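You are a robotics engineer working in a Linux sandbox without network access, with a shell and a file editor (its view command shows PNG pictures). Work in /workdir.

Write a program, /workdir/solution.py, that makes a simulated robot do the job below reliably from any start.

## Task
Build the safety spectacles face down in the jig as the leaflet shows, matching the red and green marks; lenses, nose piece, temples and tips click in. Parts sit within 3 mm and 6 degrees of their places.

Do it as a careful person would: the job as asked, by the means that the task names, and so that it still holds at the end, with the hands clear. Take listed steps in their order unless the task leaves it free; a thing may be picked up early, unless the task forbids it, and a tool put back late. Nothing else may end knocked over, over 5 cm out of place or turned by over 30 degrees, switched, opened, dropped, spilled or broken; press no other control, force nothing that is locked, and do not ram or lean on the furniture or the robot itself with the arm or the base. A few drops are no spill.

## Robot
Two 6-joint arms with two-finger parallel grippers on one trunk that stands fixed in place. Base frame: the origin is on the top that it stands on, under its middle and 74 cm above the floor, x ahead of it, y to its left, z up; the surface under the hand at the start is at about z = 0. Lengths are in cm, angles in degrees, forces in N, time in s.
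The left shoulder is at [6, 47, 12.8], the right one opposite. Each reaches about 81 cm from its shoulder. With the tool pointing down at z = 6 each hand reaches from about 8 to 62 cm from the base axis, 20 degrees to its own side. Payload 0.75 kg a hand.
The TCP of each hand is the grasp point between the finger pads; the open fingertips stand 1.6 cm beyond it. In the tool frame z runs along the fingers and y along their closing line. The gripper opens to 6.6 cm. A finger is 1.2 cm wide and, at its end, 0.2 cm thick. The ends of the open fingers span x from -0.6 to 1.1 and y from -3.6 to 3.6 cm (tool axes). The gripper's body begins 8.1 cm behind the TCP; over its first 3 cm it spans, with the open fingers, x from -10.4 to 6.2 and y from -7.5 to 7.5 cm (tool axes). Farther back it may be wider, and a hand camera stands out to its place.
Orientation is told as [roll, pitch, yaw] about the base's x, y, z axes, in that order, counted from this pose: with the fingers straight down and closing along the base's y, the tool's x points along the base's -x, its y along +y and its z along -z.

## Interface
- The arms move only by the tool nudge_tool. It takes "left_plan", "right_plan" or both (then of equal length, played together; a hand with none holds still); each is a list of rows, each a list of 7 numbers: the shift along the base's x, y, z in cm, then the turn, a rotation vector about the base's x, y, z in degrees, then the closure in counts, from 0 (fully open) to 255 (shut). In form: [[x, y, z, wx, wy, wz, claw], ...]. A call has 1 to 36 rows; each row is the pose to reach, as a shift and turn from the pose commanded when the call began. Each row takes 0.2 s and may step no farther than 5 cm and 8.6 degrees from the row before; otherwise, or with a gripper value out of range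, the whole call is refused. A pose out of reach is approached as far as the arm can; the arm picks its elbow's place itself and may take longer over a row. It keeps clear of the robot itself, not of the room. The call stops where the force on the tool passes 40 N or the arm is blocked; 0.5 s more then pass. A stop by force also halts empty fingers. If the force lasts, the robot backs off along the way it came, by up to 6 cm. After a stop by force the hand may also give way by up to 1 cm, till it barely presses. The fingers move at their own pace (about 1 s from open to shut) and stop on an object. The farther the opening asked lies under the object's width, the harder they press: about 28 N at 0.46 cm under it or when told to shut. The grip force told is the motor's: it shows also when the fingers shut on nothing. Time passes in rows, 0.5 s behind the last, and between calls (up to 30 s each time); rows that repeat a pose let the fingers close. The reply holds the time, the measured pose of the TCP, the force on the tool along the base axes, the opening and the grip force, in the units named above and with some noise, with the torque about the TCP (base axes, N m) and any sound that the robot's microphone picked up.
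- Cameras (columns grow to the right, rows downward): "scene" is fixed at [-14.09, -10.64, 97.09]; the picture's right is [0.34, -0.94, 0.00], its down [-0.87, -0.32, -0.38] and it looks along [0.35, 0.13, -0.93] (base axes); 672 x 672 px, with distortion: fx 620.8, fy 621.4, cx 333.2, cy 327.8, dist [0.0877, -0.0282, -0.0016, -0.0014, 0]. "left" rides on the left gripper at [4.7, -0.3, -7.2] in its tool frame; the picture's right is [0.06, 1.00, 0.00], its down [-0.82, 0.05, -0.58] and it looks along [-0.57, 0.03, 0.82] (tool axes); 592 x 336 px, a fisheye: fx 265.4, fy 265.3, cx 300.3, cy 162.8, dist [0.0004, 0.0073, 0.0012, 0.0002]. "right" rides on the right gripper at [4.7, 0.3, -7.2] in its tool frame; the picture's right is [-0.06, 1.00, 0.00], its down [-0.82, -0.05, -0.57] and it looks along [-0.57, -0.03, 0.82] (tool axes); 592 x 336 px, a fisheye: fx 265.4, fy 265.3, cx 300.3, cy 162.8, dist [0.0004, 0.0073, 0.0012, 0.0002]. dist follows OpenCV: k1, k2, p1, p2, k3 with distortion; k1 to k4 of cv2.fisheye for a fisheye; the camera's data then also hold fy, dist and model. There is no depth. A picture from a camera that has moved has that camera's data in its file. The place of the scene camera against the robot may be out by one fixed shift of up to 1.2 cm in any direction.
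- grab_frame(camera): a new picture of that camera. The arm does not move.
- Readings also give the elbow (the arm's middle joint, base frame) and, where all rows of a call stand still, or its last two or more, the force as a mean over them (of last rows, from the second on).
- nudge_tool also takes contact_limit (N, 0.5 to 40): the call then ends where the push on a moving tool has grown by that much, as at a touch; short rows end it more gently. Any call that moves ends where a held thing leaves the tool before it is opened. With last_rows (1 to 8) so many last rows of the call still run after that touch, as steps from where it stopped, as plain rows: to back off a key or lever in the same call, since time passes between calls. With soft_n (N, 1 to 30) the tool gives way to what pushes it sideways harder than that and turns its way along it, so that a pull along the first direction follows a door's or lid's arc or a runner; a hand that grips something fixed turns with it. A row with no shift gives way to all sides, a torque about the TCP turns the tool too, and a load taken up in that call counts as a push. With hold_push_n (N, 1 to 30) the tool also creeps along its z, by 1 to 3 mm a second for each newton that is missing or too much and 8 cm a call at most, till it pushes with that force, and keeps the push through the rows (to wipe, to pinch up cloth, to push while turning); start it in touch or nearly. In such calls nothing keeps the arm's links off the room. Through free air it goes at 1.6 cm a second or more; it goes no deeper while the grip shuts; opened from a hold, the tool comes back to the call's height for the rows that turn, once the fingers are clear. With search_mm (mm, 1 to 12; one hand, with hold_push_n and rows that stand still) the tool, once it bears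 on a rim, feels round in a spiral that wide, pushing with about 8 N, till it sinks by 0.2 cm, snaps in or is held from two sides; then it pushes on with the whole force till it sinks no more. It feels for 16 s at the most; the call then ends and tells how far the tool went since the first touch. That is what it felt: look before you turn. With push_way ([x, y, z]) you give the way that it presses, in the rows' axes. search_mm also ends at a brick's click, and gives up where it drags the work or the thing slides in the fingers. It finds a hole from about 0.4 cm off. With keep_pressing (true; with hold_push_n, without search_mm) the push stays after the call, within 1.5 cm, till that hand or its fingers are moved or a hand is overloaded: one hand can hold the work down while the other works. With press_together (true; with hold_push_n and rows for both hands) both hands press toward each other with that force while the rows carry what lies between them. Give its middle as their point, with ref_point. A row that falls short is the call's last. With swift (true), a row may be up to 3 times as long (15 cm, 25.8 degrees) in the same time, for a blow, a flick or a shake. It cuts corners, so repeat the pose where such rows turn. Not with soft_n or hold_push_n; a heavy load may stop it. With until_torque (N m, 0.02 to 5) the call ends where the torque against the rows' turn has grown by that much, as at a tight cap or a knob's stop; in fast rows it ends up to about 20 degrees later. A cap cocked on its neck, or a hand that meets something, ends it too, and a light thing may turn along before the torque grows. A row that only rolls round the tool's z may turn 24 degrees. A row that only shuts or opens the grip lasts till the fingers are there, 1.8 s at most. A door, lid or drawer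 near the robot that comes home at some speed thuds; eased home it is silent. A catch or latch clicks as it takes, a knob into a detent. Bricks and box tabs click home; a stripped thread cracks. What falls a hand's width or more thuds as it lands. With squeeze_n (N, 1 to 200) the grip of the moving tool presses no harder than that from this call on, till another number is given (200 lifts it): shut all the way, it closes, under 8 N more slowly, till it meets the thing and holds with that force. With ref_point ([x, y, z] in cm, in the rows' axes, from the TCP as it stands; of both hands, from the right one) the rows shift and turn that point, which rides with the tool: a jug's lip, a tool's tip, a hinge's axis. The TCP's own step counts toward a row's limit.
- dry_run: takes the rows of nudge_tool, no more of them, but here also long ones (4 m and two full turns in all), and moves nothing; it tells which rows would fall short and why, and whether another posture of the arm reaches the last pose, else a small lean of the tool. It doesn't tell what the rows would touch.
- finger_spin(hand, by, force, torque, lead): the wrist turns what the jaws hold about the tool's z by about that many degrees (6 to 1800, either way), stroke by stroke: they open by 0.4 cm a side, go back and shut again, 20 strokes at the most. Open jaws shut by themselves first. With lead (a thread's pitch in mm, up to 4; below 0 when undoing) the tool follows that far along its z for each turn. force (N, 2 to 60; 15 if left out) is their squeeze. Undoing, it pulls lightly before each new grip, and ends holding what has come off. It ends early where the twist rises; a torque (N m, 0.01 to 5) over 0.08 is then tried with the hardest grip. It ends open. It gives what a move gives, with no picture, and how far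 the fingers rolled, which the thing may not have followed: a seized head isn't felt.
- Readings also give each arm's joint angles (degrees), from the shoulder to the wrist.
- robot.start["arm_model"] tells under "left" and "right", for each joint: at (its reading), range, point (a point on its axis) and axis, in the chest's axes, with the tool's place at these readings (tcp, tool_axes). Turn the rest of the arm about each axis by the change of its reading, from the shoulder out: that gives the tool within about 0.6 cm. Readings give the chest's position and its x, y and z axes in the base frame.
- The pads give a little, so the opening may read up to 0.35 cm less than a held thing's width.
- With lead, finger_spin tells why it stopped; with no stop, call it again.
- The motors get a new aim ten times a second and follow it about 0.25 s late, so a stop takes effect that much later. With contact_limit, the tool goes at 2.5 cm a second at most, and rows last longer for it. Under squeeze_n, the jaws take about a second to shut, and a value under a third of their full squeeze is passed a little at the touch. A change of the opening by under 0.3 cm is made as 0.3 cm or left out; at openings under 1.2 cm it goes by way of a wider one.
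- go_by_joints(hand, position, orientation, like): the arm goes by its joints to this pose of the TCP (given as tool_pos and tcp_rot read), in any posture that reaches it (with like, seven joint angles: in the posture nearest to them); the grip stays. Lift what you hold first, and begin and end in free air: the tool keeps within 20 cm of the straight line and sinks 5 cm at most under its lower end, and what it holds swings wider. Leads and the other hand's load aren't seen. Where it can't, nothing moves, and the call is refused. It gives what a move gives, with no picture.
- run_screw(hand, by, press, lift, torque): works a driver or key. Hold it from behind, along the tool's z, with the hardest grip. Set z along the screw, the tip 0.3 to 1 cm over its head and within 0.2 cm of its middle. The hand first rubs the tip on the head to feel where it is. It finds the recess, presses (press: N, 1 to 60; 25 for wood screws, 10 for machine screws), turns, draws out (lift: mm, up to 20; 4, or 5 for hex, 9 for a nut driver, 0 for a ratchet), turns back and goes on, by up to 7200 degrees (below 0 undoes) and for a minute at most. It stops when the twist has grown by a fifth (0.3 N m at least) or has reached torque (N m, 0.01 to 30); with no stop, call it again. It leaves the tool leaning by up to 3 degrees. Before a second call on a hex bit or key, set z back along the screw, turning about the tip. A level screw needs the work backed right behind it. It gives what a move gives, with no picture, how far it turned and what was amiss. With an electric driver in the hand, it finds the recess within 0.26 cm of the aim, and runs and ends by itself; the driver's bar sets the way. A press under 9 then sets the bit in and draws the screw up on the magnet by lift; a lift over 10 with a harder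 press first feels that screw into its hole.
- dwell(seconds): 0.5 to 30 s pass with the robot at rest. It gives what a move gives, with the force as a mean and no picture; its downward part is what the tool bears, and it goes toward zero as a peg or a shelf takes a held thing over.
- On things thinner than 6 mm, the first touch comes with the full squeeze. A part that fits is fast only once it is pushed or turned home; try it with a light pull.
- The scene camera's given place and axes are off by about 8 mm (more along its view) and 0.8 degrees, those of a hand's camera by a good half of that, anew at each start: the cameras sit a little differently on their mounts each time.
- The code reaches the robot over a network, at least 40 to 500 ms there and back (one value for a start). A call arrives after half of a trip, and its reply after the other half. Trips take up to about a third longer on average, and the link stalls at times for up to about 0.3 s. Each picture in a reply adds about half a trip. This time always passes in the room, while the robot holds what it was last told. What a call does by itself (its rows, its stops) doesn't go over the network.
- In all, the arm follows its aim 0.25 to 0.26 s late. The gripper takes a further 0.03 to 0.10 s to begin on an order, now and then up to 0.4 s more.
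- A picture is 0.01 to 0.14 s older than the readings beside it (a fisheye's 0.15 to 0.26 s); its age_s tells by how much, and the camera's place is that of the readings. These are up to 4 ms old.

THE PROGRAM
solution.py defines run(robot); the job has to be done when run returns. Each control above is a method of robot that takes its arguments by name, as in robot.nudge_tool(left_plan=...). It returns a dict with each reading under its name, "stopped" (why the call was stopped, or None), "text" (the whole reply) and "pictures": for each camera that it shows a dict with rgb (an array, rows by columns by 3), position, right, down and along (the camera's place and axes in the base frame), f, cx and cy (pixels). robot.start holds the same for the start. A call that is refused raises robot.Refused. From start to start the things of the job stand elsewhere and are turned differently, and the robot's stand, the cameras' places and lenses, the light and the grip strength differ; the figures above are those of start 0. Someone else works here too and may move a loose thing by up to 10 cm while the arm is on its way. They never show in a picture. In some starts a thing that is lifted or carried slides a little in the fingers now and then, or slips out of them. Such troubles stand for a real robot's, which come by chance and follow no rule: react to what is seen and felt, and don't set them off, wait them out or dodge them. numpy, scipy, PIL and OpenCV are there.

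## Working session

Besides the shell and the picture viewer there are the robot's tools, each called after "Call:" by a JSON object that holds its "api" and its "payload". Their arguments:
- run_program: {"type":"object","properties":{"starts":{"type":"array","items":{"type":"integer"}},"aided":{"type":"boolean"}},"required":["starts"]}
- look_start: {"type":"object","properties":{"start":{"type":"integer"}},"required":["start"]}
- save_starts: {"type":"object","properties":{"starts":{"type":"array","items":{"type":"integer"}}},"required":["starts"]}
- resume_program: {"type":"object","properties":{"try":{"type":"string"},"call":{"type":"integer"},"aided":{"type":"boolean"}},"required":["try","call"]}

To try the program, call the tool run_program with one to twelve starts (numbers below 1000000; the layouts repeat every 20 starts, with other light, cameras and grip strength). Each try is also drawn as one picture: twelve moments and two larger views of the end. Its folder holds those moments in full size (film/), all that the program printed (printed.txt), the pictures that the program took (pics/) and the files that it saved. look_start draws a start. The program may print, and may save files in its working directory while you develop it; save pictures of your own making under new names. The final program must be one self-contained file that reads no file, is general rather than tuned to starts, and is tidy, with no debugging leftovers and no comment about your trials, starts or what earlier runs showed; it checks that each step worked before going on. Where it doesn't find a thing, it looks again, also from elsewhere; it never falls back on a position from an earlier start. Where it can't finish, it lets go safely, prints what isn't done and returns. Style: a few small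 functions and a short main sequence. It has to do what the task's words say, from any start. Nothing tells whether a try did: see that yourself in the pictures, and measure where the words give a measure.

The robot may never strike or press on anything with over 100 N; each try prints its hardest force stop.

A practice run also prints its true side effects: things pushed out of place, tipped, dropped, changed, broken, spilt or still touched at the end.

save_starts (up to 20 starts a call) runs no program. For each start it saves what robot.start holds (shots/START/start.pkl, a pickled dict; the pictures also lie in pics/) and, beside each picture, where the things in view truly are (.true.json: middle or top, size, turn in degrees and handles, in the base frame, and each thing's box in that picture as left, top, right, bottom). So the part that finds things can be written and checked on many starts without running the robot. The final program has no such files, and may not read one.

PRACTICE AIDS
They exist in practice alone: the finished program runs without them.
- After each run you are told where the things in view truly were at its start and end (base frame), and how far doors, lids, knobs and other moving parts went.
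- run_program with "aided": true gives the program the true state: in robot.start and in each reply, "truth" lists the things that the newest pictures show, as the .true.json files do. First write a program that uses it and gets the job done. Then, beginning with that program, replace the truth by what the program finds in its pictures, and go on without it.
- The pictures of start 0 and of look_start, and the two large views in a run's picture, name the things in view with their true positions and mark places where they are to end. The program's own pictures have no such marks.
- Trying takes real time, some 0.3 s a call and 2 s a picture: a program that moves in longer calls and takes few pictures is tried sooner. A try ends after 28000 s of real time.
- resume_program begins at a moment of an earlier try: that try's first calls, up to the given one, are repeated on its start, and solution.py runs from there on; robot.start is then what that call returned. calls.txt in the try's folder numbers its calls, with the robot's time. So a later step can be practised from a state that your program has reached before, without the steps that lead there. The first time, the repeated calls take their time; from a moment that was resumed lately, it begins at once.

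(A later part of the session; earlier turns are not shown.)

```bash
cd /workdir; for s in 124 138; do n=$(grep -n "MARK review" runs/041_start$s/log.txt | head -1 | cut -d: -f1); tail -n +$n runs/041_start$s/log.txt | grep -v "sink\|face\|FINAL\|END\|recover\|^.*go " | sed 's/|fra moved/|/' | cut -c1-175 | head -$([ $s = 124 ] && echo 22 || echo 75); echo; done
```

```text
 883  1366 MARK review11
 887  1383    look 187 l 0.4s ben:0.82 fra:0.97  | [ 0.    0.06 -0.02  0.09 -0.47 -0.06]
 894  1408    look 188 r 0.5s ben:0.93 fra:0.85 redlen:0.27 nospie:0.57  | [-0.05  0.01 -0.01 -0.09  0.46  0.02]
 894  1408 REVIEW True [-0.   -0.05  0.06 -0.01  0.08  0.18] true ([26.0, 11.9, 3.6], 0, -90.0)
 900  1432    look 189 l 0.1s ben:1.00  | [-0.01  0.11 -0.01 -0.05  0.1   0.01]
 900  1432   take TROUBLE it is not where it was
 900  1432 MARK fra1
 904  1444    look 190 l 0.3s ben:0.96 greshi:0.55 redshi:0.06 
 906  1450    look 191 l 0.3s ben:0.97 
 910  1465    look 192 l 0.4s ben:0.95 greshi:0.52 redshi:0.52 
 910  1465   recognise fra [-0.01 -0.05  0.05 -0.01 -0.04  0.2 ] (err [ 0.15 -0.23 -0.03] tilt 0 yaw -90.0 z 3.6)
 913  1474    look 193 l 0.4s ben:0.98 redlen:0.29 grelen:0.38 greshi:0.58 redshi:0.46 
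 913  1474   recognise fra [-0.01 -0.05  0.05 -0.03  0.04  0.2 ] (err [ 0.15 -0.23 -0.03] tilt 0 yaw -90.0 z 3.6)
 913  1474   examine False fra [-0.01 -0.05  0.05 -0.03  0.04  0.2 ] (err [ 0.15 -0.23 -0.03] tilt 0 yaw -90.0 z 3.6) [26.14 11.67  3.  ]
 916  1486    look 194 s 0.1s ben:0.98 
 919  1497    look 195 l 0.4s ben:0.98 greshi:0.43 redshi:0.50 
 921  1500    look 196 l 0.3s ben:0.98 greshi:0.39 redshi:0.47 
 924  1510    look 197 l 0.3s ben:0.94 redshi:0.56 
 928  1526    look 198 l 0.4s ben:0.97 redshi:0.38 gretip:0.54 
 928  1526   recognise fra [-0.01 -0.05  0.05 -0.04  0.05  0.21] (err [ 0.15 -0.23 -0.03] tilt 0 yaw -90.0 z 3.6)
 930  1532    look 199 l 0.4s ben:0.97 greshi:0.57 redshi:0.53 
 930  1532   recognise fra [-0.01 -0.05  0.05 -0.03  0.02  0.21] (err [ 0.15 -0.24 -0.03] tilt 0 yaw -90.0 z 3.6)

 975  1294 MARK review10
 979  1308    look 177 l 0.4s ben:0.87 fra:0.95  | [ 0.05  0.05 -0.06 -0.07 -0.5  -0.2 ]
 986  1333    look 178 r 0.5s ben:0.92 fra:0.80 redlen:0.25 grelen:0.46 nospie:0.53 greshi:0.34  | [-0.12  0.01 -0.25 -0.22  0.44  0.07]
 986  1333 REVIEW True [ 0.   -0.03  0.04  0.02 -0.13 -0.51] true ([26.0, 2.0, 3.6], 0, -90.0)
 989  1343    look 179 r 0.4s ben:0.98 fra:0.85  | [ 0.11  0.07  0.09  0.22 -0.03 -0.08]
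 991  1344    look 180 r 0.4s ben:0.97 fra:0.84  | [-0.05 -0.03 -0.15 -0.19  0.05 -0.01]
1004  1355    look 181 r 1.6s ben:0.96 fra:0.07 redlen:0.00 grelen:0.05 nospie:0.01 greshi:0.00 redshi:0.00 redtip:0.26  | [-0.59  2.59  2.39 15.72  0.07  3.4 ]
1004  1355   take fra [-0.4   2.56  5.68 15.27  0.19  2.39] (err [-0.91  2.81  2.34] tilt 2 yaw -91.0 z 6.7) inhand [-0.34  0.07  0.2   3.69 15.45  2.45] grip right direct w1.
1008  1360    look 182 r 0.9s ben:0.98 fra:0.77 grelen:0.58 greshi:0.46  | [ 0.36 -1.31 -0.77 -7.69  1.61 -6.72]
1022  1373 UPSET (np.float64(0.4009795720034114), np.float64(0.12496152542267155))
1028  1396    look 183 l 0.6s ben:0.85 fra:0.86  | [ 0.8   0.06  0.31 -1.05 -5.68 -2.62]
1035  1421    look 184 r 1.3s ben:0.92 fra:0.89 greshi:0.58  | [ 0.09  0.28  0.03 -0.01 -1.87  0.02]
1035  1421 AFTER UPSET False [ 1.06  0.34  0.28 -1.07 -7.56 -2.41] true ([27.0, 2.1, 3.9], 8, -93.0)
1035  1421 MARK fra1
1039  1436    look 185 r 0.1s ben:1.00  | [-0.04 -0.02 -0.14  0.08 -0.06 -0.11]
1039  1436   take TROUBLE it is not where it was
1039  1436 TROUBLE frame it is not where it was
1039  1436 MARK fra2
1043  1444    look 186 r 0.3s ben:0.95 redlen:0.48 grelen:0.37 nospie:0.58 greshi:0.39 redshi:0.49 
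1047  1452    look 187 r 0.3s ben:0.92 redlen:0.49 grelen:0.41 nospie:0.50 redtip:0.53 gretip:0.44 
1049  1458    look 188 r 0.3s ben:0.87 redlen:0.51 nospie:0.43 redtem:0.46 greshi:0.53 redshi:0.26 
1049  1458   recognise fra [ 1.02  0.19  0.38 -1.18 -8.   -2.39] (err [-0.49  0.19 -0.16] tilt 8 yaw -93.0 z 3.9)
1053  1473    look 189 r 0.4s ben:0.94 nospie:0.58 greshi:0.53 redshi:0.34 
1053  1473   recognise fra [ 1.02  0.18  0.37 -1.17 -7.85 -2.41] (err [-0.48  0.19 -0.17] tilt 8 yaw -93.0 z 3.9)
1053  1473   examine False fra [ 1.02  0.18  0.37 -1.17 -7.85 -2.41] (err [-0.48  0.19 -0.17] tilt 8 yaw -93.0 z 3.9) [26.64  2.43  3.  ]
1056  1484    look 190 s 0.1s ben:0.80 
1060  1497    look 191 r 0.3s ben:0.96 nospie:0.56 greshi:0.45 
1063  1506    look 192 r 0.3s ben:0.95 
1063  1506   examine False fra [ 1.03  0.17  0.39 -1.17 -7.6  -2.43] (err [-0.47  0.18 -0.15] tilt 8 yaw -93.0 z 3.9) [25.66 -2.78  3.56]
1068  1527    look 193 l 0.3s ben:0.99 redshi:0.44 
1071  1534    look 194 l 0.2s ben:0.95 
1073  1539    look 195 l 0.2s ben:0.98 
1073  1539   recognise fra [ 1.03  0.16  0.39 -1.15 -7.45 -2.45] (err [-0.48  0.18 -0.14] tilt 8 yaw -93.0 z 3.9)
1077  1554    look 196 l 0.3s ben:0.98 nospie:0.59 redshi:0.55 
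1077  1554   recognise fra [ 1.03  0.15  0.4  -1.13 -7.38 -2.46] (err [-0.47  0.16 -0.13] tilt 8 yaw -93.0 z 3.9)
1077  1554   examine False fra [ 1.03  0.15  0.4  -1.13 -7.38 -2.46] (err [-0.47  0.16 -0.13] tilt 8 yaw -93.0 z 3.9) [25.2   5.64  3.72]
1079  1560    look 197 l 0.3s ben:0.93 gretem:0.00 redshi:0.54 
1081  1563    look 198 l 0.4s ben:0.98 greshi:0.52 redshi:0.37 
1084  1570    look 199 l 0.4s ben:0.97 gretip:0.00 
1088  1585    look 200 l 0.2s ben:0.99 nospie:0.53 
1088  1585   recognise fra [ 1.02  0.15  0.41 -1.14 -7.26 -2.44] (err [-0.46  0.15 -0.11] tilt 8 yaw -93.0 z 3.9)
1094  1606    look 201 l 0.3s ben:0.98 redshi:0.10 
1094  1606   recognise fra [ 1.02  0.15  0.41 -1.12 -7.36 -2.43] (err [-0.46  0.15 -0.11] tilt 8 yaw -93.0 z 3.9)
1094  1606   examine False fra [ 1.02  0.15  0.41 -1.12 -7.36 -2.43] (err [-0.46  0.15 -0.11] tilt 8 yaw -93.0 z 3.9) [25.67  7.03  3.52]
1097  1613    look 202 l 0.3s ben:0.98 greshi:0.58 
1100  1620    look 203 l 0.3s ben:0.94 redlen:0.58 
1105  1638    look 204 l 0.4s ben:0.90 
1105  1638   recognise fra [ 1.02  0.14  0.42 -1.07 -7.39 -2.44] (err [-0.45  0.15 -0.11] tilt 8 yaw -93.0 z 3.9)
1109  1651    look 205 l 0.3s ben:0.99 nospie:0.48 greshi:0.46 redshi:0.56 
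1109  1651   recognise (array([26.7 ,  2.12,  3.15, -0.51, -9.09, -2.08]), '0.13') fra [ 1.02  0.14  0.42 -1.07 -7.36 -2.45] (err [-0.44  0.14 -0.12] tilt 8 yaw -93.0 z 3.9)
1109  1651    look 206 l 0.1s fra:0.97 
1109  1651    look 207 l 0.1s fra:0.95 
1109  1651    look 208 l 0.2s fra:0.95 
1109  1651    look 209 l 0.2s fra:0.99 
1109  1651   examine True fra [ 1.04  0.12  0.46 -1.33 -9.13 -2.5 ] (err [-0.44  0.12 -0.08] tilt 8 yaw -93.0 z 3.9) [25.5  -2.66  3.59]
1118  1684    look 210 r 0.2s ben:1.00  | [-0.11  0.05  0.27 -1.72  2.25  0.73]
1118  1684   take TROUBLE it is not where it was
1118  1684 TROUBLE frame it is not where it was
1118  1684 MARK fra3
1122  1694    look 211 r 0.4s ben:0.94 grelen:0.25 nospie:0.48 greshi:0.35 redshi:0.49 
1125  1702    look 212 r 0.3s ben:0.90 grelen:0.58 nospie:0.49 greshi:0.60 redtip:0.60 gretip:0.42 
1127  1708    look 213 r 0.3s ben:0.88 redlen:0.59 grelen:0.58 nospie:0.51 greshi:0.56 redshi:0.44 
1127  1708   recognise fra [ 1.02  0.15  0.38 -1.1  -7.72 -2.29] (err [-0.45  0.14 -0.16] tilt 8 yaw -93.0 z 3.9)
1132  1722    look 214 r 0.4s ben:0.96 nospie:0.56 greshi:0.19 
1132  1722   recognise fra [ 1.    0.15  0.37 -1.1  -7.56 -2.33] (err [-0.46  0.13 -0.17] tilt 8 yaw -93.0 z 3.9)
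1132  1722   examine False fra [ 1.    0.15  0.37 -1.1  -7.56 -2.33] (err [-0.46  0.13 -0.17] tilt 8 yaw -93.0 z 3.9) [26.64  2.22  3.  ]
1136  1736    look 215 s 0.1s ben:0.79 
1140  1749    look 216 r 0.3s ben:0.98 nospie:0.50 redtem:0.49 greshi:0.25 
1143  1758    look 217 r 0.4s ben:0.96 
1147  1772    look 218 r 0.4s ben:0.93 nospie:0.54 greshi:0.45 
1147  1772   recognise fra [ 1.02  0.13  0.38 -1.1  -7.41 -2.36] (err [-0.44  0.12 -0.15] tilt 8 yaw -93.0 z 3.9)
1149  1778    look 219 r 0.4s ben:0.92 grelen:0.59 nospie:0.53 gretip:0.47 
1149  1778   recognise fra [ 1.02  0.13  0.39 -1.1  -7.44 -2.37] (err [-0.44  0.12 -0.13] tilt 8 yaw -93.0 z 3.9)
1149  1778   examine False fra [ 1.02  0.13  0.39 -1.1  -7.44 -2.37] (err [-0.44  0.12 -0.13] tilt 8 yaw -93.0 z 3.9) [25.71 -2.79  3.56]
1154  1800    look 220 l 0.4s ben:0.99 redshi:0.46 
```

```bash
cd /workdir && ls src dev && wc src/*.py && cat src/6_arm.py
```

```text
dev:
E.pkl
E2.pkl
ba.py
base.py
c1.py
c2.py
c3.py
c4.py
cam.py
cc.py
cl.py
cm.py
cm2.py
db.py
dbg.py
dot.py
ds.py
e1.py
e2.py
e3.py
e4.py
e5.py
e6.py
e7.py
ed.py
el.py
emb.py
f0.py
f1.py
f2.py
f3.py
f4.py
f5.py
found.pkl
fset.pkl
fset.py
g.pkl
g0.py
g1.py
g2.pkl
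g2.py
g3.pkl
g4.pkl
g5.py
g6.py
g7.py
g8.py
geo.py
h1.py
hv.py
ins.py
kin.py
m0.py
m1.py
m2.py
m3.py
m4.py
m5.py
m6.py
m7.py
mk.sh
mk_cell.py
mv.py
o1.py
o2.py
o3.py
o4.py
off.py
old
ov.py
p1.py
p2.py
p3.py
p4.py
p5.py
pk.py
plot.py
r2.py
rc.py
reach.py
rect.py
rt.py
s1.py
seg.sh
sheet.py
solution_038.py
solution_040.py
src_v1
src_v10
src_v2
src_v3
src_v4
src_v5
src_v6
src_v7
src_v8
src_v9
st.py
st2.py
st3.py
st4.py
state.py
stj.py
sum.sh
t1.py
t2.py
t3.py
tipm.py
tr.py
vis.py
why.py
x0.py
x1.py
x2.py
x3.py
x4.py
x5.py
y1.py
z1.py
z2.py
z3.py
z4.py
z5.py
z6.py
z7.py
zv.py

src:
1_math.py
2_shapes.py
3_view.py
4_world.py
5_find.py
6_arm.py
7_cell.py
8_skills.py
   80   301  2283 src/1_math.py
  223  1536 11724 src/2_shapes.py
  100   775  6152 src/3_view.py
  168   969  8362 src/4_world.py
  139  1179  9268 src/5_find.py
  281  1833 14329 src/6_arm.py
  246  1807 14161 src/7_cell.py
  411  2327 18052 src/8_skills.py
 1648 10727 84331 total


# ---------------------------------------------------------------- arms

JOINTS = [0, 1, 3, 4, 5, 6]
UPPER_ARM, FOREARM, HAND, REACH = np.array([5.95, 0, 30]), 30., 20., 60.3
LIMITS = np.radians([(-154, 154), (-99, 69), (15, 159), (-154, 154), (8, 125), (-173, 173)]).T
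SLACK = np.array([.12, .9, .3, .25, .25, .25])  # degrees that a joint lets its aim run ahead before it follows
PAD = np.array([.33, 0, 1.7])  # the middle of the fingertips' ends in the tool frame
FULL_WIDTH = 6.6


def hold(point, turn=(0, 0, 0)):
    """The tool's pose with its fingertips at that point."""
    return pose(point, turn) @ DOWN @ pose(-PAD)


def backed(T, share=1.):
    """The tool's pose on its way to a grip or from it."""
    return raised(T @ pose((0, 0, -2.5 * share)), 1.5 * share)


class JointOffsets(Body):
    """True less told joint angles, in radians."""

    def __init__(self, world, name):
        super().__init__(world, name, None)
        self.angles = np.zeros(6)

    def correct(self, errors):
        self.angles = self.angles + errors


class Arm(Body):
    """An arm's geometry with its gripper and camera; T is the tool's true pose."""

    def __init__(self, start, world, side):
        model = start['arm_model'][side]
        self.world, self.side = world, side
        self.shoulder = np.add(model['point'][1], start['chest position'])
        self.signs = np.where([1, 0, 0, 1, 0, 1], np.sign(model['axis'][0][2]), 1)
        self.fingers, self.gripper = {s: finger_shape(s) for s in (1, -1)}, gripper_shape()
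        self.housing = Bulk([(self.gripper, np.eye(4))])
        self.read(start)
        self.offsets = JointOffsets(world, side + ' joints')
        super().__init__(world, side + ' hand', self.told)
        effect = np.zeros((len(world.cov), 6))
        effect[self.offsets.slot], effect[self.slot] = np.eye(6), self.twists(self.angles)
        effect *= np.radians([.8, .8, 1, 2.5, 2, 2.5])
        world.cov += effect @ effect.T
        world.loosen(self, .1, .2)
        eye = View(start['pictures'][side]).T
        self.camera = world.put(Body(world, side + ' camera', eye), self, eye)
        world.loosen(self.camera, (.32, .32, .8), .45)

    def read(self, reply):
        self.told = pose(reply[self.side + '_tool_pos'], reply[self.side + '_tcp_rot']) @ DOWN
        self.angles = np.radians(reply[self.side + '_joint angles'])[JOINTS]
        self.width = reply[self.side + '_grip_width']
        self.force = np.array(reply[self.side + '_contact_force'])

    def links(self, angles):
        """The frame after each joint, with the number of the axis that it turns about."""
        T = np.eye(4)
        for offset, axis, angle in zip((self.shoulder, 0, UPPER_ARM, (0, 0, FOREARM), 0, 0), (2, 1, 1, 2, 1, 2),
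                                       angles * self.signs):
            link, i, j = np.eye(4), (axis + 1) % 3, (axis + 2) % 3
            link[:3, 3] = offset
            link[[i, i, j, j], [i, j, i, j]] = np.cos(angle), -np.sin(angle), np.sin(angle), np.cos(angle)
            T = T @ link
            yield T, axis

    def tool(self, angles):
        return list(self.links(angles))[-1][0] @ pose((0, 0, HAND))

    def twists(self, angles):
        return np.transpose([adjoint(T)[:, 3 + axis] for T, axis in self.links(angles)]) * self.signs

    def jacobian(self):
        """Shift and turn of the tool, in cm and degrees, for a degree of each joint."""
        twists = adjoint(pose(-self.told[:3, 3])) @ self.twists(self.angles)
        return np.vstack([np.radians(twists[:3]), twists[3:]])

    def posture(self, T, spare=0.):
        """The told joint angles that put the tool truly at T; None if that is out of reach or too near the mast."""
        wrist = apply(T, (0, 0, -HAND)) - self.shoulder
        upper, span, out = norm(UPPER_ARM), norm(wrist), norm(wrist[:2])
        nearest = self.shoulder[:2] + wrist[:2] * np.clip(-self.shoulder[:2] @ wrist[:2] / out ** 2, 0, 1)
        if not 16 < span < upper + FOREARM or out < 10 or norm(nearest) < 8:
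            return None
        crook, swing = np.arctan2(UPPER_ARM[0], UPPER_ARM[2]), np.arctan2(wrist[1], wrist[0])
        lean = np.arctan2(out, wrist[2]) - np.arccos((upper ** 2 + span ** 2 - FOREARM ** 2) / (2 * upper * span)) - crook
        bend = np.arccos((span ** 2 - upper ** 2 - FOREARM ** 2) / (2 * upper * FOREARM)) + crook
        turn = Rotation.from_euler('ZY', (swing, lean + bend)).inv() * Rotation.from_matrix(T[:3, :3])
        angles = np.r_[swing, lean, bend, turn.as_euler('ZYZ')] * self.signs - self.offsets.angles
        span = np.sqrt(upper ** 2 + FOREARM ** 2 + 2 * upper * FOREARM * np.cos(angles[2] - crook))
        inside = (angles > LIMITS[0] + spare / 8) & (angles < LIMITS[1] - spare / 8)
        return angles if inside.all() and span < REACH - 2.3 * spare else None

    def follow(self):
        """Carries the hand, and what rides on it, on to the latest reading."""
        told, angles = self.told, self.angles
        self.read(self.world.reading)
        before, after = (self.tool(q + self.offsets.angles) @ inv(self.tool(q)) @ T
                         for T, q in ((told, angles), (self.told, self.angles)))
        step = after @ inv(before)
        self.world.move(self, step, self.offsets, self.twists(self.angles + self.offsets.angles)
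                        - adjoint(step) @ self.twists(angles + self.offsets.angles))
        way = gap(self.told, told)
        far = min(1, norm(way[:3]) / 15 + norm(way[3:]) / 45) ** .5
        self.world.loosen(self, .012 + .08 * far, .05 + .15 * far)

    def jaws(self, width):
        return [(shape, pose((0, s * width / 2, 0))) for s, shape in self.fingers.items()]

    def solids(self):
        return [(shape, self.T @ T) for shape, T in self.jaws(self.width)] + [(self.gripper, self.T)]

    def load(self):
        return [body for body in self.world.riders(self) if body.shape]

    def bulk(self, width):
        """The gripper at that opening with what it holds, in the tool frame."""
        return Bulk(self.jaws(width) + [(self.gripper, np.eye(4))] + [(b.shape, inv(self.T) @ b.T) for b in self.load()])

    def clears(self, obstacles, T, width, margin=.8):
        return obstacles.room(self.housing, T, margin + .2) > margin and obstacles.room(Bulk(self.jaws(width)), T, .1) > .03

    def strain(self, *poses):
        """How awkward the worst of these poses is for the arm."""
        postures = [self.posture(T, 1) for T in poses]
        return max(np.inf if q is None else 1.5 + abs(q) @ (0, 0, -.8, .3, 0, .5) + 8 * max(0, 1 - q[2]) for q in postures)

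    def route(self, goal):
        """Postures that lead to the goal clear of things: ways grow from both ends, mostly upward, till two of them join."""
        obstacles, bulk, random = self.world.obstacles(self), self.bulk(self.width), self.world.random
        ends = [(T, obstacles.room(bulk, T, 2.5) - .15) for T in (self.T, goal)]
        rest = inv(self.tool(self.angles + self.offsets.angles)) @ self.T  # what the joints' offsets leave unexplained

        def placed(angles):
            return self.tool(angles + self.offsets.angles) @ rest

        def leg(a, b):
            return np.linspace(a, b, int(norm((b - a) * (28, 28, 24, 17, 17, 17))) + 2)

        def clear(a, b):
            return all(obstacles.room(bulk, T, 2.6) > min(margin, *(room + margin * norm(gap(T, E)[:3]) / 16 for E, room in ends))
                       for T in map(placed, random.permutation(leg(a, b))))

        def straightened(stops):
            k = next((k for k in range(len(stops) - 1, 1, -1) if clear(stops[0], stops[k])), 1)
            return [leg(stops[0], stops[k])] + (straightened(stops[k:]) if k < len(stops) - 1 else [])

        ways = [[self.angles]], [[self.posture(goal @ inv(rest))]]
        expect(ways[1][0][0] is not None, f'the {self.side} hand does not reach there')
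        for k, margin in enumerate(2.5 * .998 ** np.arange(1000)):
            way, other = (side[random.integers(len(side))] for side in (ways[k % 2], ways[1 - k % 2]))
            if k:
                T, size = self.tool(way[-1] + self.offsets.angles), random.uniform(.2, min(2, .8 + k / 60))
                shift, turn = random.normal((0, 0, 5), 2) * size, random.normal(0, 4, 3) * size
                way = way + [self.posture(pose(shift) @ T @ pose((0, 0, -2 * size), turn), .2)]
                if way[-1] is None or not clear(*way[-2:]):
                    continue
                ways[k % 2].append(way)
            if clear(way[-1], other[-1]):
                return np.vstack(straightened((way + other[::-1])[::(1, -1)[k % 2]]))
        raise Trouble(f'no clear way for the {self.side} hand')


class Hand(Arm):
    """Moves an arm and looks through its camera."""

    def __init__(self, robot, world, side):
        super().__init__(robot.start, world, side)
        self.robot, self.claw, self.parked = robot, 0, False
        self.lag = np.zeros(6)  # how far each joint's aim is ahead within its slack
        self.lead = np.zeros(3)  # how far the aim has run ahead since the tool last stood free

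    def listen(self, reply):
        self.world.clicked |= any(word in str(reply.get('heard')) for word in ('snap', 'click'))
        return reply

    def look(self, *watched):
        """Takes a picture; what a hand holds and the watched parts may turn out to have shifted."""
        view = View(self.listen(self.robot.grab_frame(camera=self.side))['pictures'][self.side])
        self.follow()
        bodies = [body for body in self.world.bodies if body.shape and body.tracked]
        doubts = [(body, ((.25 * k, .03, .25 * k), (1, 7 * k, 1), body.base.T @ pose(PAD)))
                  for body in bodies if isinstance(body.base, Hand) for k in (1, 3)]
        self.world.observe(view, self.camera, bodies, doubts + [(body, (.25, 2.5)) for body in watched])
        return view

    def play(self, rows, **options):
        """Runs rows of shift and turn from the present aim, and notes how far the tool now lags behind it."""
        told, lag = self.told, self.jacobian() @ self.lag
        plan = [[*map(float, row), self.claw] for row in rows]
        reply = self.world.reading = self.listen(self.robot.nudge_tool(**{self.side + '_plan': plan}, **options))
        self.follow()
        short = np.array(rows[-1]) - gap(self.told, told)
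        self.lag = np.clip(np.linalg.lstsq(self.jacobian(), lag + short, rcond=1e-3)[0], -SLACK, SLACK)
        self.lead = self.lead + short[:3]
        self.stopped, self.parked = reply['stopped'], False
        if self.stopped:
            self.lag, self.lead = np.zeros(6), np.zeros(3)
            expect('left the tool' not in self.stopped, 'it slipped out of the fingers')

    def shift(self, way):
        """Moves the aim by a shift and a turn."""
        way = np.r_[way, np.zeros(6 - len(way))]
        rows = int(max(norm(way[:3]) / 2, norm(way[3:]) / 6)) + 1
        self.play([way * k / rows for k in range(1, min(rows, 36) + 1)])

    def grip(self, width, force=200):
        """Opens or shuts the fingers to that width, with no more than that force."""
        self.claw = int(np.clip(255 * (1 - width / FULL_WIDTH), 0, 255))
        self.play([np.zeros(6)] * 4, squeeze_n=force)

    def step(self, goal):
        """Moves towards a pose, taking up the slack of the joints that have to turn back."""
        jacobian, way = self.jacobian(), gap(goal, self.T)
        turns = np.linalg.lstsq(jacobian, way, rcond=1e-3)[0]
        wanted = SLACK * np.clip(turns / (.08 + .05 * SLACK), -1, 1)
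        self.shift(way + jacobian @ np.where((wanted - self.lag) * turns > 0, wanted - self.lag, 0))

    def go(self, goal, within=.4, tries=10):
        """Brings the tool straight to a pose, till the fingertips lie within that of their place along each axis."""
        self.lead = np.zeros(3)
        for _ in range(tries):
            if abs(apply(goal, PAD) - apply(self.T, PAD)).max() < within and norm(gap(goal, self.T)[3:]) < 1 + 3 * within:
                return True
            self.step(goal)
            if self.stopped or self.force[2] > 11 or norm(self.force) > 20:
                self.ease()
                break
        return False

    def sink(self, body, goal, pace, push, give=3., care=0):
        """Lowers the tool without turning it and steers the body that rides on it to the goal's place.

        With care it goes slower while it is off to a side. It ends at a click, once it pushes that much harder,
        is pushed aside hard, or once the aim has run ahead by `give`.
        """
        limit, lead = max(self.force[2], 1) + push, self.lead[2]
        while (way := goal[:3, 3] - body.T[:3, 3])[2] < -.03 and not self.world.clicked:
            off = norm(way[:2]) + 1e-9
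            self.shift([*way[:2] * np.clip(.04 / off, .5, 1), -np.clip(-way[2] - care * off, .05, pace)])
            if self.stopped or self.force[2] > limit or norm(self.force[:2]) > 22 or lead - self.lead[2] > give:
                break

    def feel(self):
        """Lets the robot feel round for the hole under what it holds, and push it in."""
        self.play([np.zeros(6)] * 5, hold_push_n=10, push_way=[0, 0, -1], search_mm=2.5)

    def relax(self):
        """Takes back what the aim has run ahead, so that the tool presses no more; friction holds part of a long lead."""
        self.shift(-self.lead * min(1, .5 + .6 / (norm(self.lead) + 1e-9)))
        self.ease()

    def ease(self):
        """Gives way to whatever the tool bears hard on."""
        for _ in range(3):
            if norm(self.force) > 11:
                self.shift(self.force / 30)

    def lift(self, height):
        start = self.T
        for up in np.linspace(.7, height, int(height / 1.2) + 1):
            self.step(raised(start, up))

    def withdraw(self):
        start = self.T
        for share in (.2, .5, 1):
            self.step(backed(start, share))

    def travel(self, goal, within=.6):
        """Takes the tool to a pose by a clear way."""
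        poses = [self.tool(q) for q in self.route(goal)]
        for k in range(0, len(poses) - 1, 24):
            self.play([gap(T, poses[k]) for T in poses[k + 1:k + 25]])
            expect(not self.stopped, f'the {self.side} hand was stopped: {self.stopped}')
        self.go(goal, within, tries=4)
```

```bash
cd /workdir && cat src/7_cell.py
```

```text
# ---------------------------------------------------------------- the cell

# A pinch closes along the y of its frame, the fingertips `depth` beyond its origin. It serves best at `pitch`; with none, it
# only serves to lay the part down elsewhere.
Pinch = namedtuple('Pinch', 'origin turn width depth cost pitch', defaults=[None])
# A part's outline usually has about that `area`; on a table it rests at one of its `rolls`. At `mouth` over its seat it first
# meets what takes it. If it has `play`, it drops into place from that far aside and from under `low`; if not, it is held
# till it clicks.
Kind = namedtuple('Kind', 'material area rolls mouth play low pinches')
ALONG_X, ALONG_Y, ALONG_Z = (0, 0, 90), (0, 0, 0), (90, 0, 0)
FRAME = Kind('blue', 18, (0,), .6, .25, .85, (
    Pinch((BRIDGE_X, 0, .3), ALONG_X, 1.26, .1, 0, -12), *(Pinch((0, 3.3 * s, .3), ALONG_X, 4.8, .1, 4, -12) for s in (1, -1))))
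LENS = Kind('amber', 15, (0,), .25, .2, 1.1, (
    Pinch((0, 0, .3), ALONG_X, 3.89, .05, 0, -15), *(Pinch((0, 0, .3), (0, 0, yaw), 5., .05, 5) for yaw in (-40, 0, 40))))
NOSE = Kind('grey', 4, (0,), .52, 0, 0, (
    Pinch((.15, 0, .5), ALONG_Y, 1.52, .2, 0, -10), Pinch((.1, 0, .19), ALONG_Z, 1.42, .35, 2),
    *(Pinch((.2, .22 * s, .22), (45 * s, 0, 0), 1.72, .3, 2) for s in (1, -1)),
    *(Pinch((-.91, .85 * s, .4), ALONG_X, 2.97, .35, 6) for s in (1, -1))))
TEMPLE = Kind('blue', 5, (90, -90), .82, 0, 0, (
    Pinch((0, 0, 3.6), ALONG_Y, .39, .6, 0, -35), Pinch((0, 0, 3.4), ALONG_X, .88, .35, 1, -40),
    Pinch((0, 0, 4.8), ALONG_X, .88, .35, 3, -40), Pinch((0, 0, 7.5), ALONG_X, .72, .35, 9, -40)))
SHIELD = Kind('clear', 8, (90, -90), 10.45, .4, 7.5, (
    Pinch((-1.38, 0, .85), ALONG_X, 4.02, .35, 0, -40), Pinch((0, 0, 1.2), ALONG_Y, .78, .4, 4, -35),
    Pinch((-1.25, 0, 1.8), ALONG_Z, 3.6, .35, 4)))
TIP = Kind('orange', 4, (90, -90), 1.66, 0, 0, (
    Pinch((0, 0, 1.2), ALONG_X, 1.01, .35, 0, -50), Pinch((0, 0, 1.2), ALONG_Y, .61, .5, 4, -50),
    Pinch((-1.11, 0, 3.78), (-40, 0, 90), .98, .35, 4)))


class Part(Body):
    """A part of the spectacles, which belongs at `place` on `home`. Its shape is None while it has to be found."""

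    def __init__(self, world, name, kind, model, home, place):
        super().__init__(world, name, np.eye(4))
        self.kind, self.model, self.home, self.place = kind, model, home, place
        self.colour, self.radius = name.split()[0], norm(np.ptp(model.wire, axis=0)) / 2
        self.clicked, self.rolls = False, kind.rolls
        self.tries = self.jams = 0  # in all, and failed ones in the seat
        self.missed = []  # the grips that have failed since it was last taken

    def seat(self, offset=(0, 0, 0)):
        return self.home.T @ pose(np.add(self.place, offset))

    def height(self):
        return (inv(self.seat()) @ self.T)[2, 3]

    def mouth(self):
        """How high over its seat the held part first meets what takes it; with a lens, the fingers may do so before."""
        if self.kind is not LENS:
            return self.kind.mouth
        return max(self.kind.mouth, .4 - apply(inv(self.T) @ self.base.T, Bulk(self.base.jaws(0)).wire)[:, 2].min())

    def near_seat(self, aside, above, turn):
        way = gap(inv(self.seat()) @ self.T, np.eye(4))
        return bool(self.shape) and norm(way[:2]) < aside and abs(way[2]) < above and norm(way[3:]) < turn

    def supports(self):
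        """The parts that it is built on."""
        return [*self.home.supports(), self.home] if isinstance(self.home, Part) else []

    def seen(self):
        return (self.match or 0) > (.5 if self.kind in (FRAME, LENS) else .3)

    def done(self):
        if self.kind is FRAME or self.kind is SHIELD:
            return not isinstance(self.base, Hand) and self.near_seat(*((.25, .17, 2.5) if self.kind is FRAME else (.3, .3, 9)))
        return self.clicked


class Cell:
    """The robot's two hands, the bench and the parts, these in the order in which they go in."""

    def __init__(self, robot):
        self.robot, self.world, self.parts = robot, World(robot.start), []
        world = self.world
        self.hands = [Hand(robot, world, side) for side in ('left', 'right')]
        self.overhead = Body(world, 'scene camera', View(robot.start['pictures']['scene']).T)
        world.loosen(self.overhead, (.7, .7, 1.3), .6)
        Body(world, 'stand', np.eye(4), stand_shape()).tracked = False
        self.bench = Body(world, 'bench', pose((26, 0, 0)), bench_shape())
        world.loosen(self.bench, (6, 9, .1), (.05, .05, 1))
        self.leaflet = Body(world, 'leaflet', np.eye(4))
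        frame = self.frame = self.add('frame', FRAME, frame_shape(), self.bench, (0, 0, 3.01),
                                      (-3.5, 25.02, 2.4), (.4, .3, .03), (.5, .5, 2))
        for colour, side in SIDES.items():
            self.add(colour + ' lens', LENS, lens_shape(colour), frame, (0, RIM_Y * side, .29), (6, 25.02 + 5 * side, 2.6))
        self.add('nose piece', NOSE, nose_shape(), frame, (BRIDGE_X, 0, .59), (-3, -30.02, 1.43))
        temples = {side: self.add(colour + ' temple', TEMPLE, temple_shape(colour), frame, (SOCKET_X, SOCKET_Y * side, .28),
                                  (4.97, -20.02 + 2.5 * side, .6), .03, (.5, 1, 1)) for colour, side in reversed(SIDES.items())}
        for colour, side in reversed(SIDES.items()):
            self.add(colour + ' side shield', SHIELD, shield_shape(), temples[side], (0, 0, .8),
                     (-2.5, -20.02 + 2.5 * side, 1.43), .02, (.5, .5, 2))
        for colour, side in SIDES.items():
            self.add(colour + ' side ear tip', TIP, tip_shape(), temples[side], (0, 0, 9.59),
                     (5.03, -30.02 - 2.5 * side, 1.43), .03, (1, 3, 2))

    def add(self, name, kind, model, home, place, holder, *play):
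        """A part is first looked for at its holder in the tray; where that leaves it little play, by its edges."""
        part = self.world.put(Part(self.world, name, kind, model, home, place), self.bench, self.bench.T @ pose(holder))
        if play:
            part.shape = model
            self.world.loosen(part, *play)
        self.parts.append(part)
        return part

    def settle(self):
        """Finds the bench and the leaflet from above, then lets each hand find itself against the bench."""
        world, leaflet, pictures = self.world, self.leaflet, self.robot.start['pictures']
        world.fit(View(pictures['scene']), self.overhead, [self.bench])
        for hand in self.hands:
            world.fit(View(pictures[hand.side]), hand.camera, [hand])
        world.put(leaflet, self.bench, self.bench.T @ pose((16, -6, 0))).shape = leaflet_shape()
        view, known = self.survey(), world.remember()
        world.loosen(leaflet, (3, 6, .2), (.3, 1, 12))
        world.fit(view, self.overhead, [leaflet])
        found = leaflet.T
        world.recall(known)
        leaflet.T, leaflet.tracked = found, False
        for hand in reversed(self.hands):
            self.face(self.use(hand), apply(self.bench.T, (0, hand.shoulder[1] / 3, 2)), 26, 0, [])
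            hand.look()

    def survey(self):
        """A picture from the scene camera with the hands out of the way."""
        for hand in self.hands:
            self.park(hand)
        view = View(self.robot.grab_frame(camera='scene')['pictures']['scene'])
        self.world.fit(view, self.overhead, [self.bench])
        return view

    def nudged(self):
        """Admits that the frame may have shifted between its pins."""
        self.world.loosen(self.frame, (.04, .04, .005), (.03, .05, .3))

    def level(self):
        """A frame that is between the pins lies flat on the jig."""
        world, frame = self.world, self.frame
        x, y, *_, yaw = gap(frame.T, frame.seat())
        world.move(frame, pose((x, y, 0)) @ frame.seat() @ pose(turn=(0, 0, yaw)) @ inv(frame.T))
        for part in world.riders(frame):
            world.loosen(world.put(part, part.base, part.T), .02, .1 if part is frame else 1)
        self.nudged()

    def park(self, hand):
        if not hand.parked:
            side = np.sign(hand.shoulder[1])
            hand.travel(hold((27, 44 * side, 24), (0, 0, -20 * side)), 2)
            hand.parked = True

    def use(self, hand):
        """Clears the bench for this hand."""
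        for other in self.hands:
            if other is not hand:
                self.park(other)
        return hand

    def ready(self, hand, width):
        """Clears the bench for this hand and sets its opening, out of the way if the fingers would come close to something."""
        swept = Bulk(hand.jaws(width) + hand.jaws((width + hand.width) / 2))
        if self.world.obstacles(self.use(hand)).room(swept, hand.T) < .6:
            self.park(hand)
        hand.grip(width)
        return hand

    def face(self, hand, target, distance, tilt, earlier):
        """Brings the hand's camera to see a point, across the lines of sight from the earlier places; False if it cannot."""
        eye, lines = (inv(hand.T) @ hand.camera.T)[:3, 3], [(place - target) / norm(place - target) for place in earlier]
        obstacles, bulk, choices = self.world.obstacles(hand), hand.bulk(FULL_WIDTH), []
        for yaw, pitch, far in product(range(0, 360, 20), range(-45, 16, 15), (distance, distance + 4, distance + 8)):
            T = pose(target, (0, pitch, yaw)) @ DOWN @ pose(-eye - far * np.array([-.37, 0, .93]))
            angles, sight = hand.posture(T, .5), (apply(T, eye) - target) / far
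            fresh = all(norm(sight - line) > .5 for line in lines)
            if angles is not None and fresh and (room := obstacles.room(bulk, T, 2.5)) > 1.8:
                hidden = 1.5 - obstacles.distance(target + np.linspace(2.5, far, 30)[:, None] * sight, 1.5)
                alike = sum((sight[:2] @ line[:2]) ** 2 for line in lines)
                choices.append((norm(angles - hand.angles) / 2 + abs(pitch - tilt) / 30 + far / 5 + hidden + 8 * alike - room, T))
        if choices:
            hand.travel(min(choices, key=lambda choice: choice[0])[1], 1.2)
            if hand.width < FULL_WIDTH - .5:
                hand.grip(FULL_WIDTH)
        return bool(choices)

    def helpers(self, hand, target):
        """The other hand, if it can watch this one's work from the side."""
        return [other for other in self.hands if other is not hand and self.face(other, target, 17, -30, [hand.camera.T[:3, 3]])]

    def sighting(self, part, target, distance, earlier=()):
        """What the nearer hand sees of a part at a point, first from above, then from the side; None if it cannot look."""
        hand = self.use(min(self.hands, key=lambda h: norm(h.shoulder - target) + 6 * h.parked))
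        if self.face(hand, target, distance, -30 * bool(earlier), [sighting.eye[:3, 3] for sighting in earlier]):
            return Sighting(self.world, hand.look(), hand.camera, part)

    def leads(self, part):
        """Places where a lost part may be: where it was, and what the scene camera and the hands show of its colour."""
        last = np.append(part.T[:2, 3], np.clip(part.T[2, 3], 1, 3))
        if part.kind is not NOSE or part.base is not self.bench:
            yield last
        yield from Sighting(self.world, self.survey(), self.overhead, part).places(last, 100)[:3]
        stations = [np.array((x, y, 1.)) for x in (9, 25, 40) for y in (-38, -14, 10, 34)]
        for station in sorted(stations, key=lambda station: norm(station - last)):
            if sighting := self.sighting(part, station, 28):
                yield from sighting.places(station, 16)[:2]

    def examine(self, part, place):
        """Looks at a place from three or four sides; if the part is made out there, it is known from then on."""
        sightings = []
        while len(sightings) < 4 and (sighting := self.sighting(part, place, 11 + 2.2 * part.radius, sightings)):
            sightings.append(sighting)
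            near = sighting.places(place, 6 + part.radius)
            if len(sightings) < 3 and not near:
                return False
            place = near[0] if len(sightings) == 1 else place
            if len(sightings) > 2 and self.make_out(part, sightings, place):
                return True
        return len(sightings) == 2 and self.make_out(part, sightings, place)

    def make_out(self, part, sightings, place):
        """Of the poses in which the part's outline fits, takes the one in which its edges do so best, if any."""
        now = self.world.remember()
        trials = [(share / 2 + match, memory) for T, share in recognise(part, sightings, place, self.world.random)
                  for match, memory in [self.trial(part, T, sightings, place)] if match > .5]
        self.world.recall(max(trials, key=lambda trial: trial[0], default=(0, now))[1])
        return bool(trials)

    def trial(self, part, T, sightings, place):
        """Lays the part on the edges in one sighting after another; tells how well that went, and the world as it then is."""
        world, matches = self.world, []
        for sighting in sightings:
            world.recall(sighting.memory)
            world.move(part, T @ inv(part.T))
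            world.put(part, self.bench, T).shape = part.model
            world.loosen(part, (.12, .12, .1), 3, pose_from_axes(place, sighting.eye[:3, :3].T))
            world.fit(sighting.view, sighting.camera, [part])
            T, matches = part.T, matches + [part.match or 0]
        if part.kind is TEMPLE and abs(T[2, 1]) > .85:  # it lies on its flat side, which its edges hardly tell
            world.move(part, T @ pose(turn=(0, 0, -np.degrees(np.arctan(T[2, 0] / T[2, 1])))) @ inv(T))
        sunk = -world.obstacles(part, self.leaflet).distance(apply(part.T, part.model.wire), 0)
        world.move(part, pose((0, 0, sunk)))
        world.loosen(part, .1, 2)
        twin = {sighting.dot(part) for sighting in sightings} - {None} == {False}  # the other lens, upside down
        return np.mean(matches) - max(0, sunk - .3) - twin, world.remember()

    def find(self, part):
        expect(any(self.examine(part, place) for place in self.leads(part)), 'it is nowhere to be seen')
```

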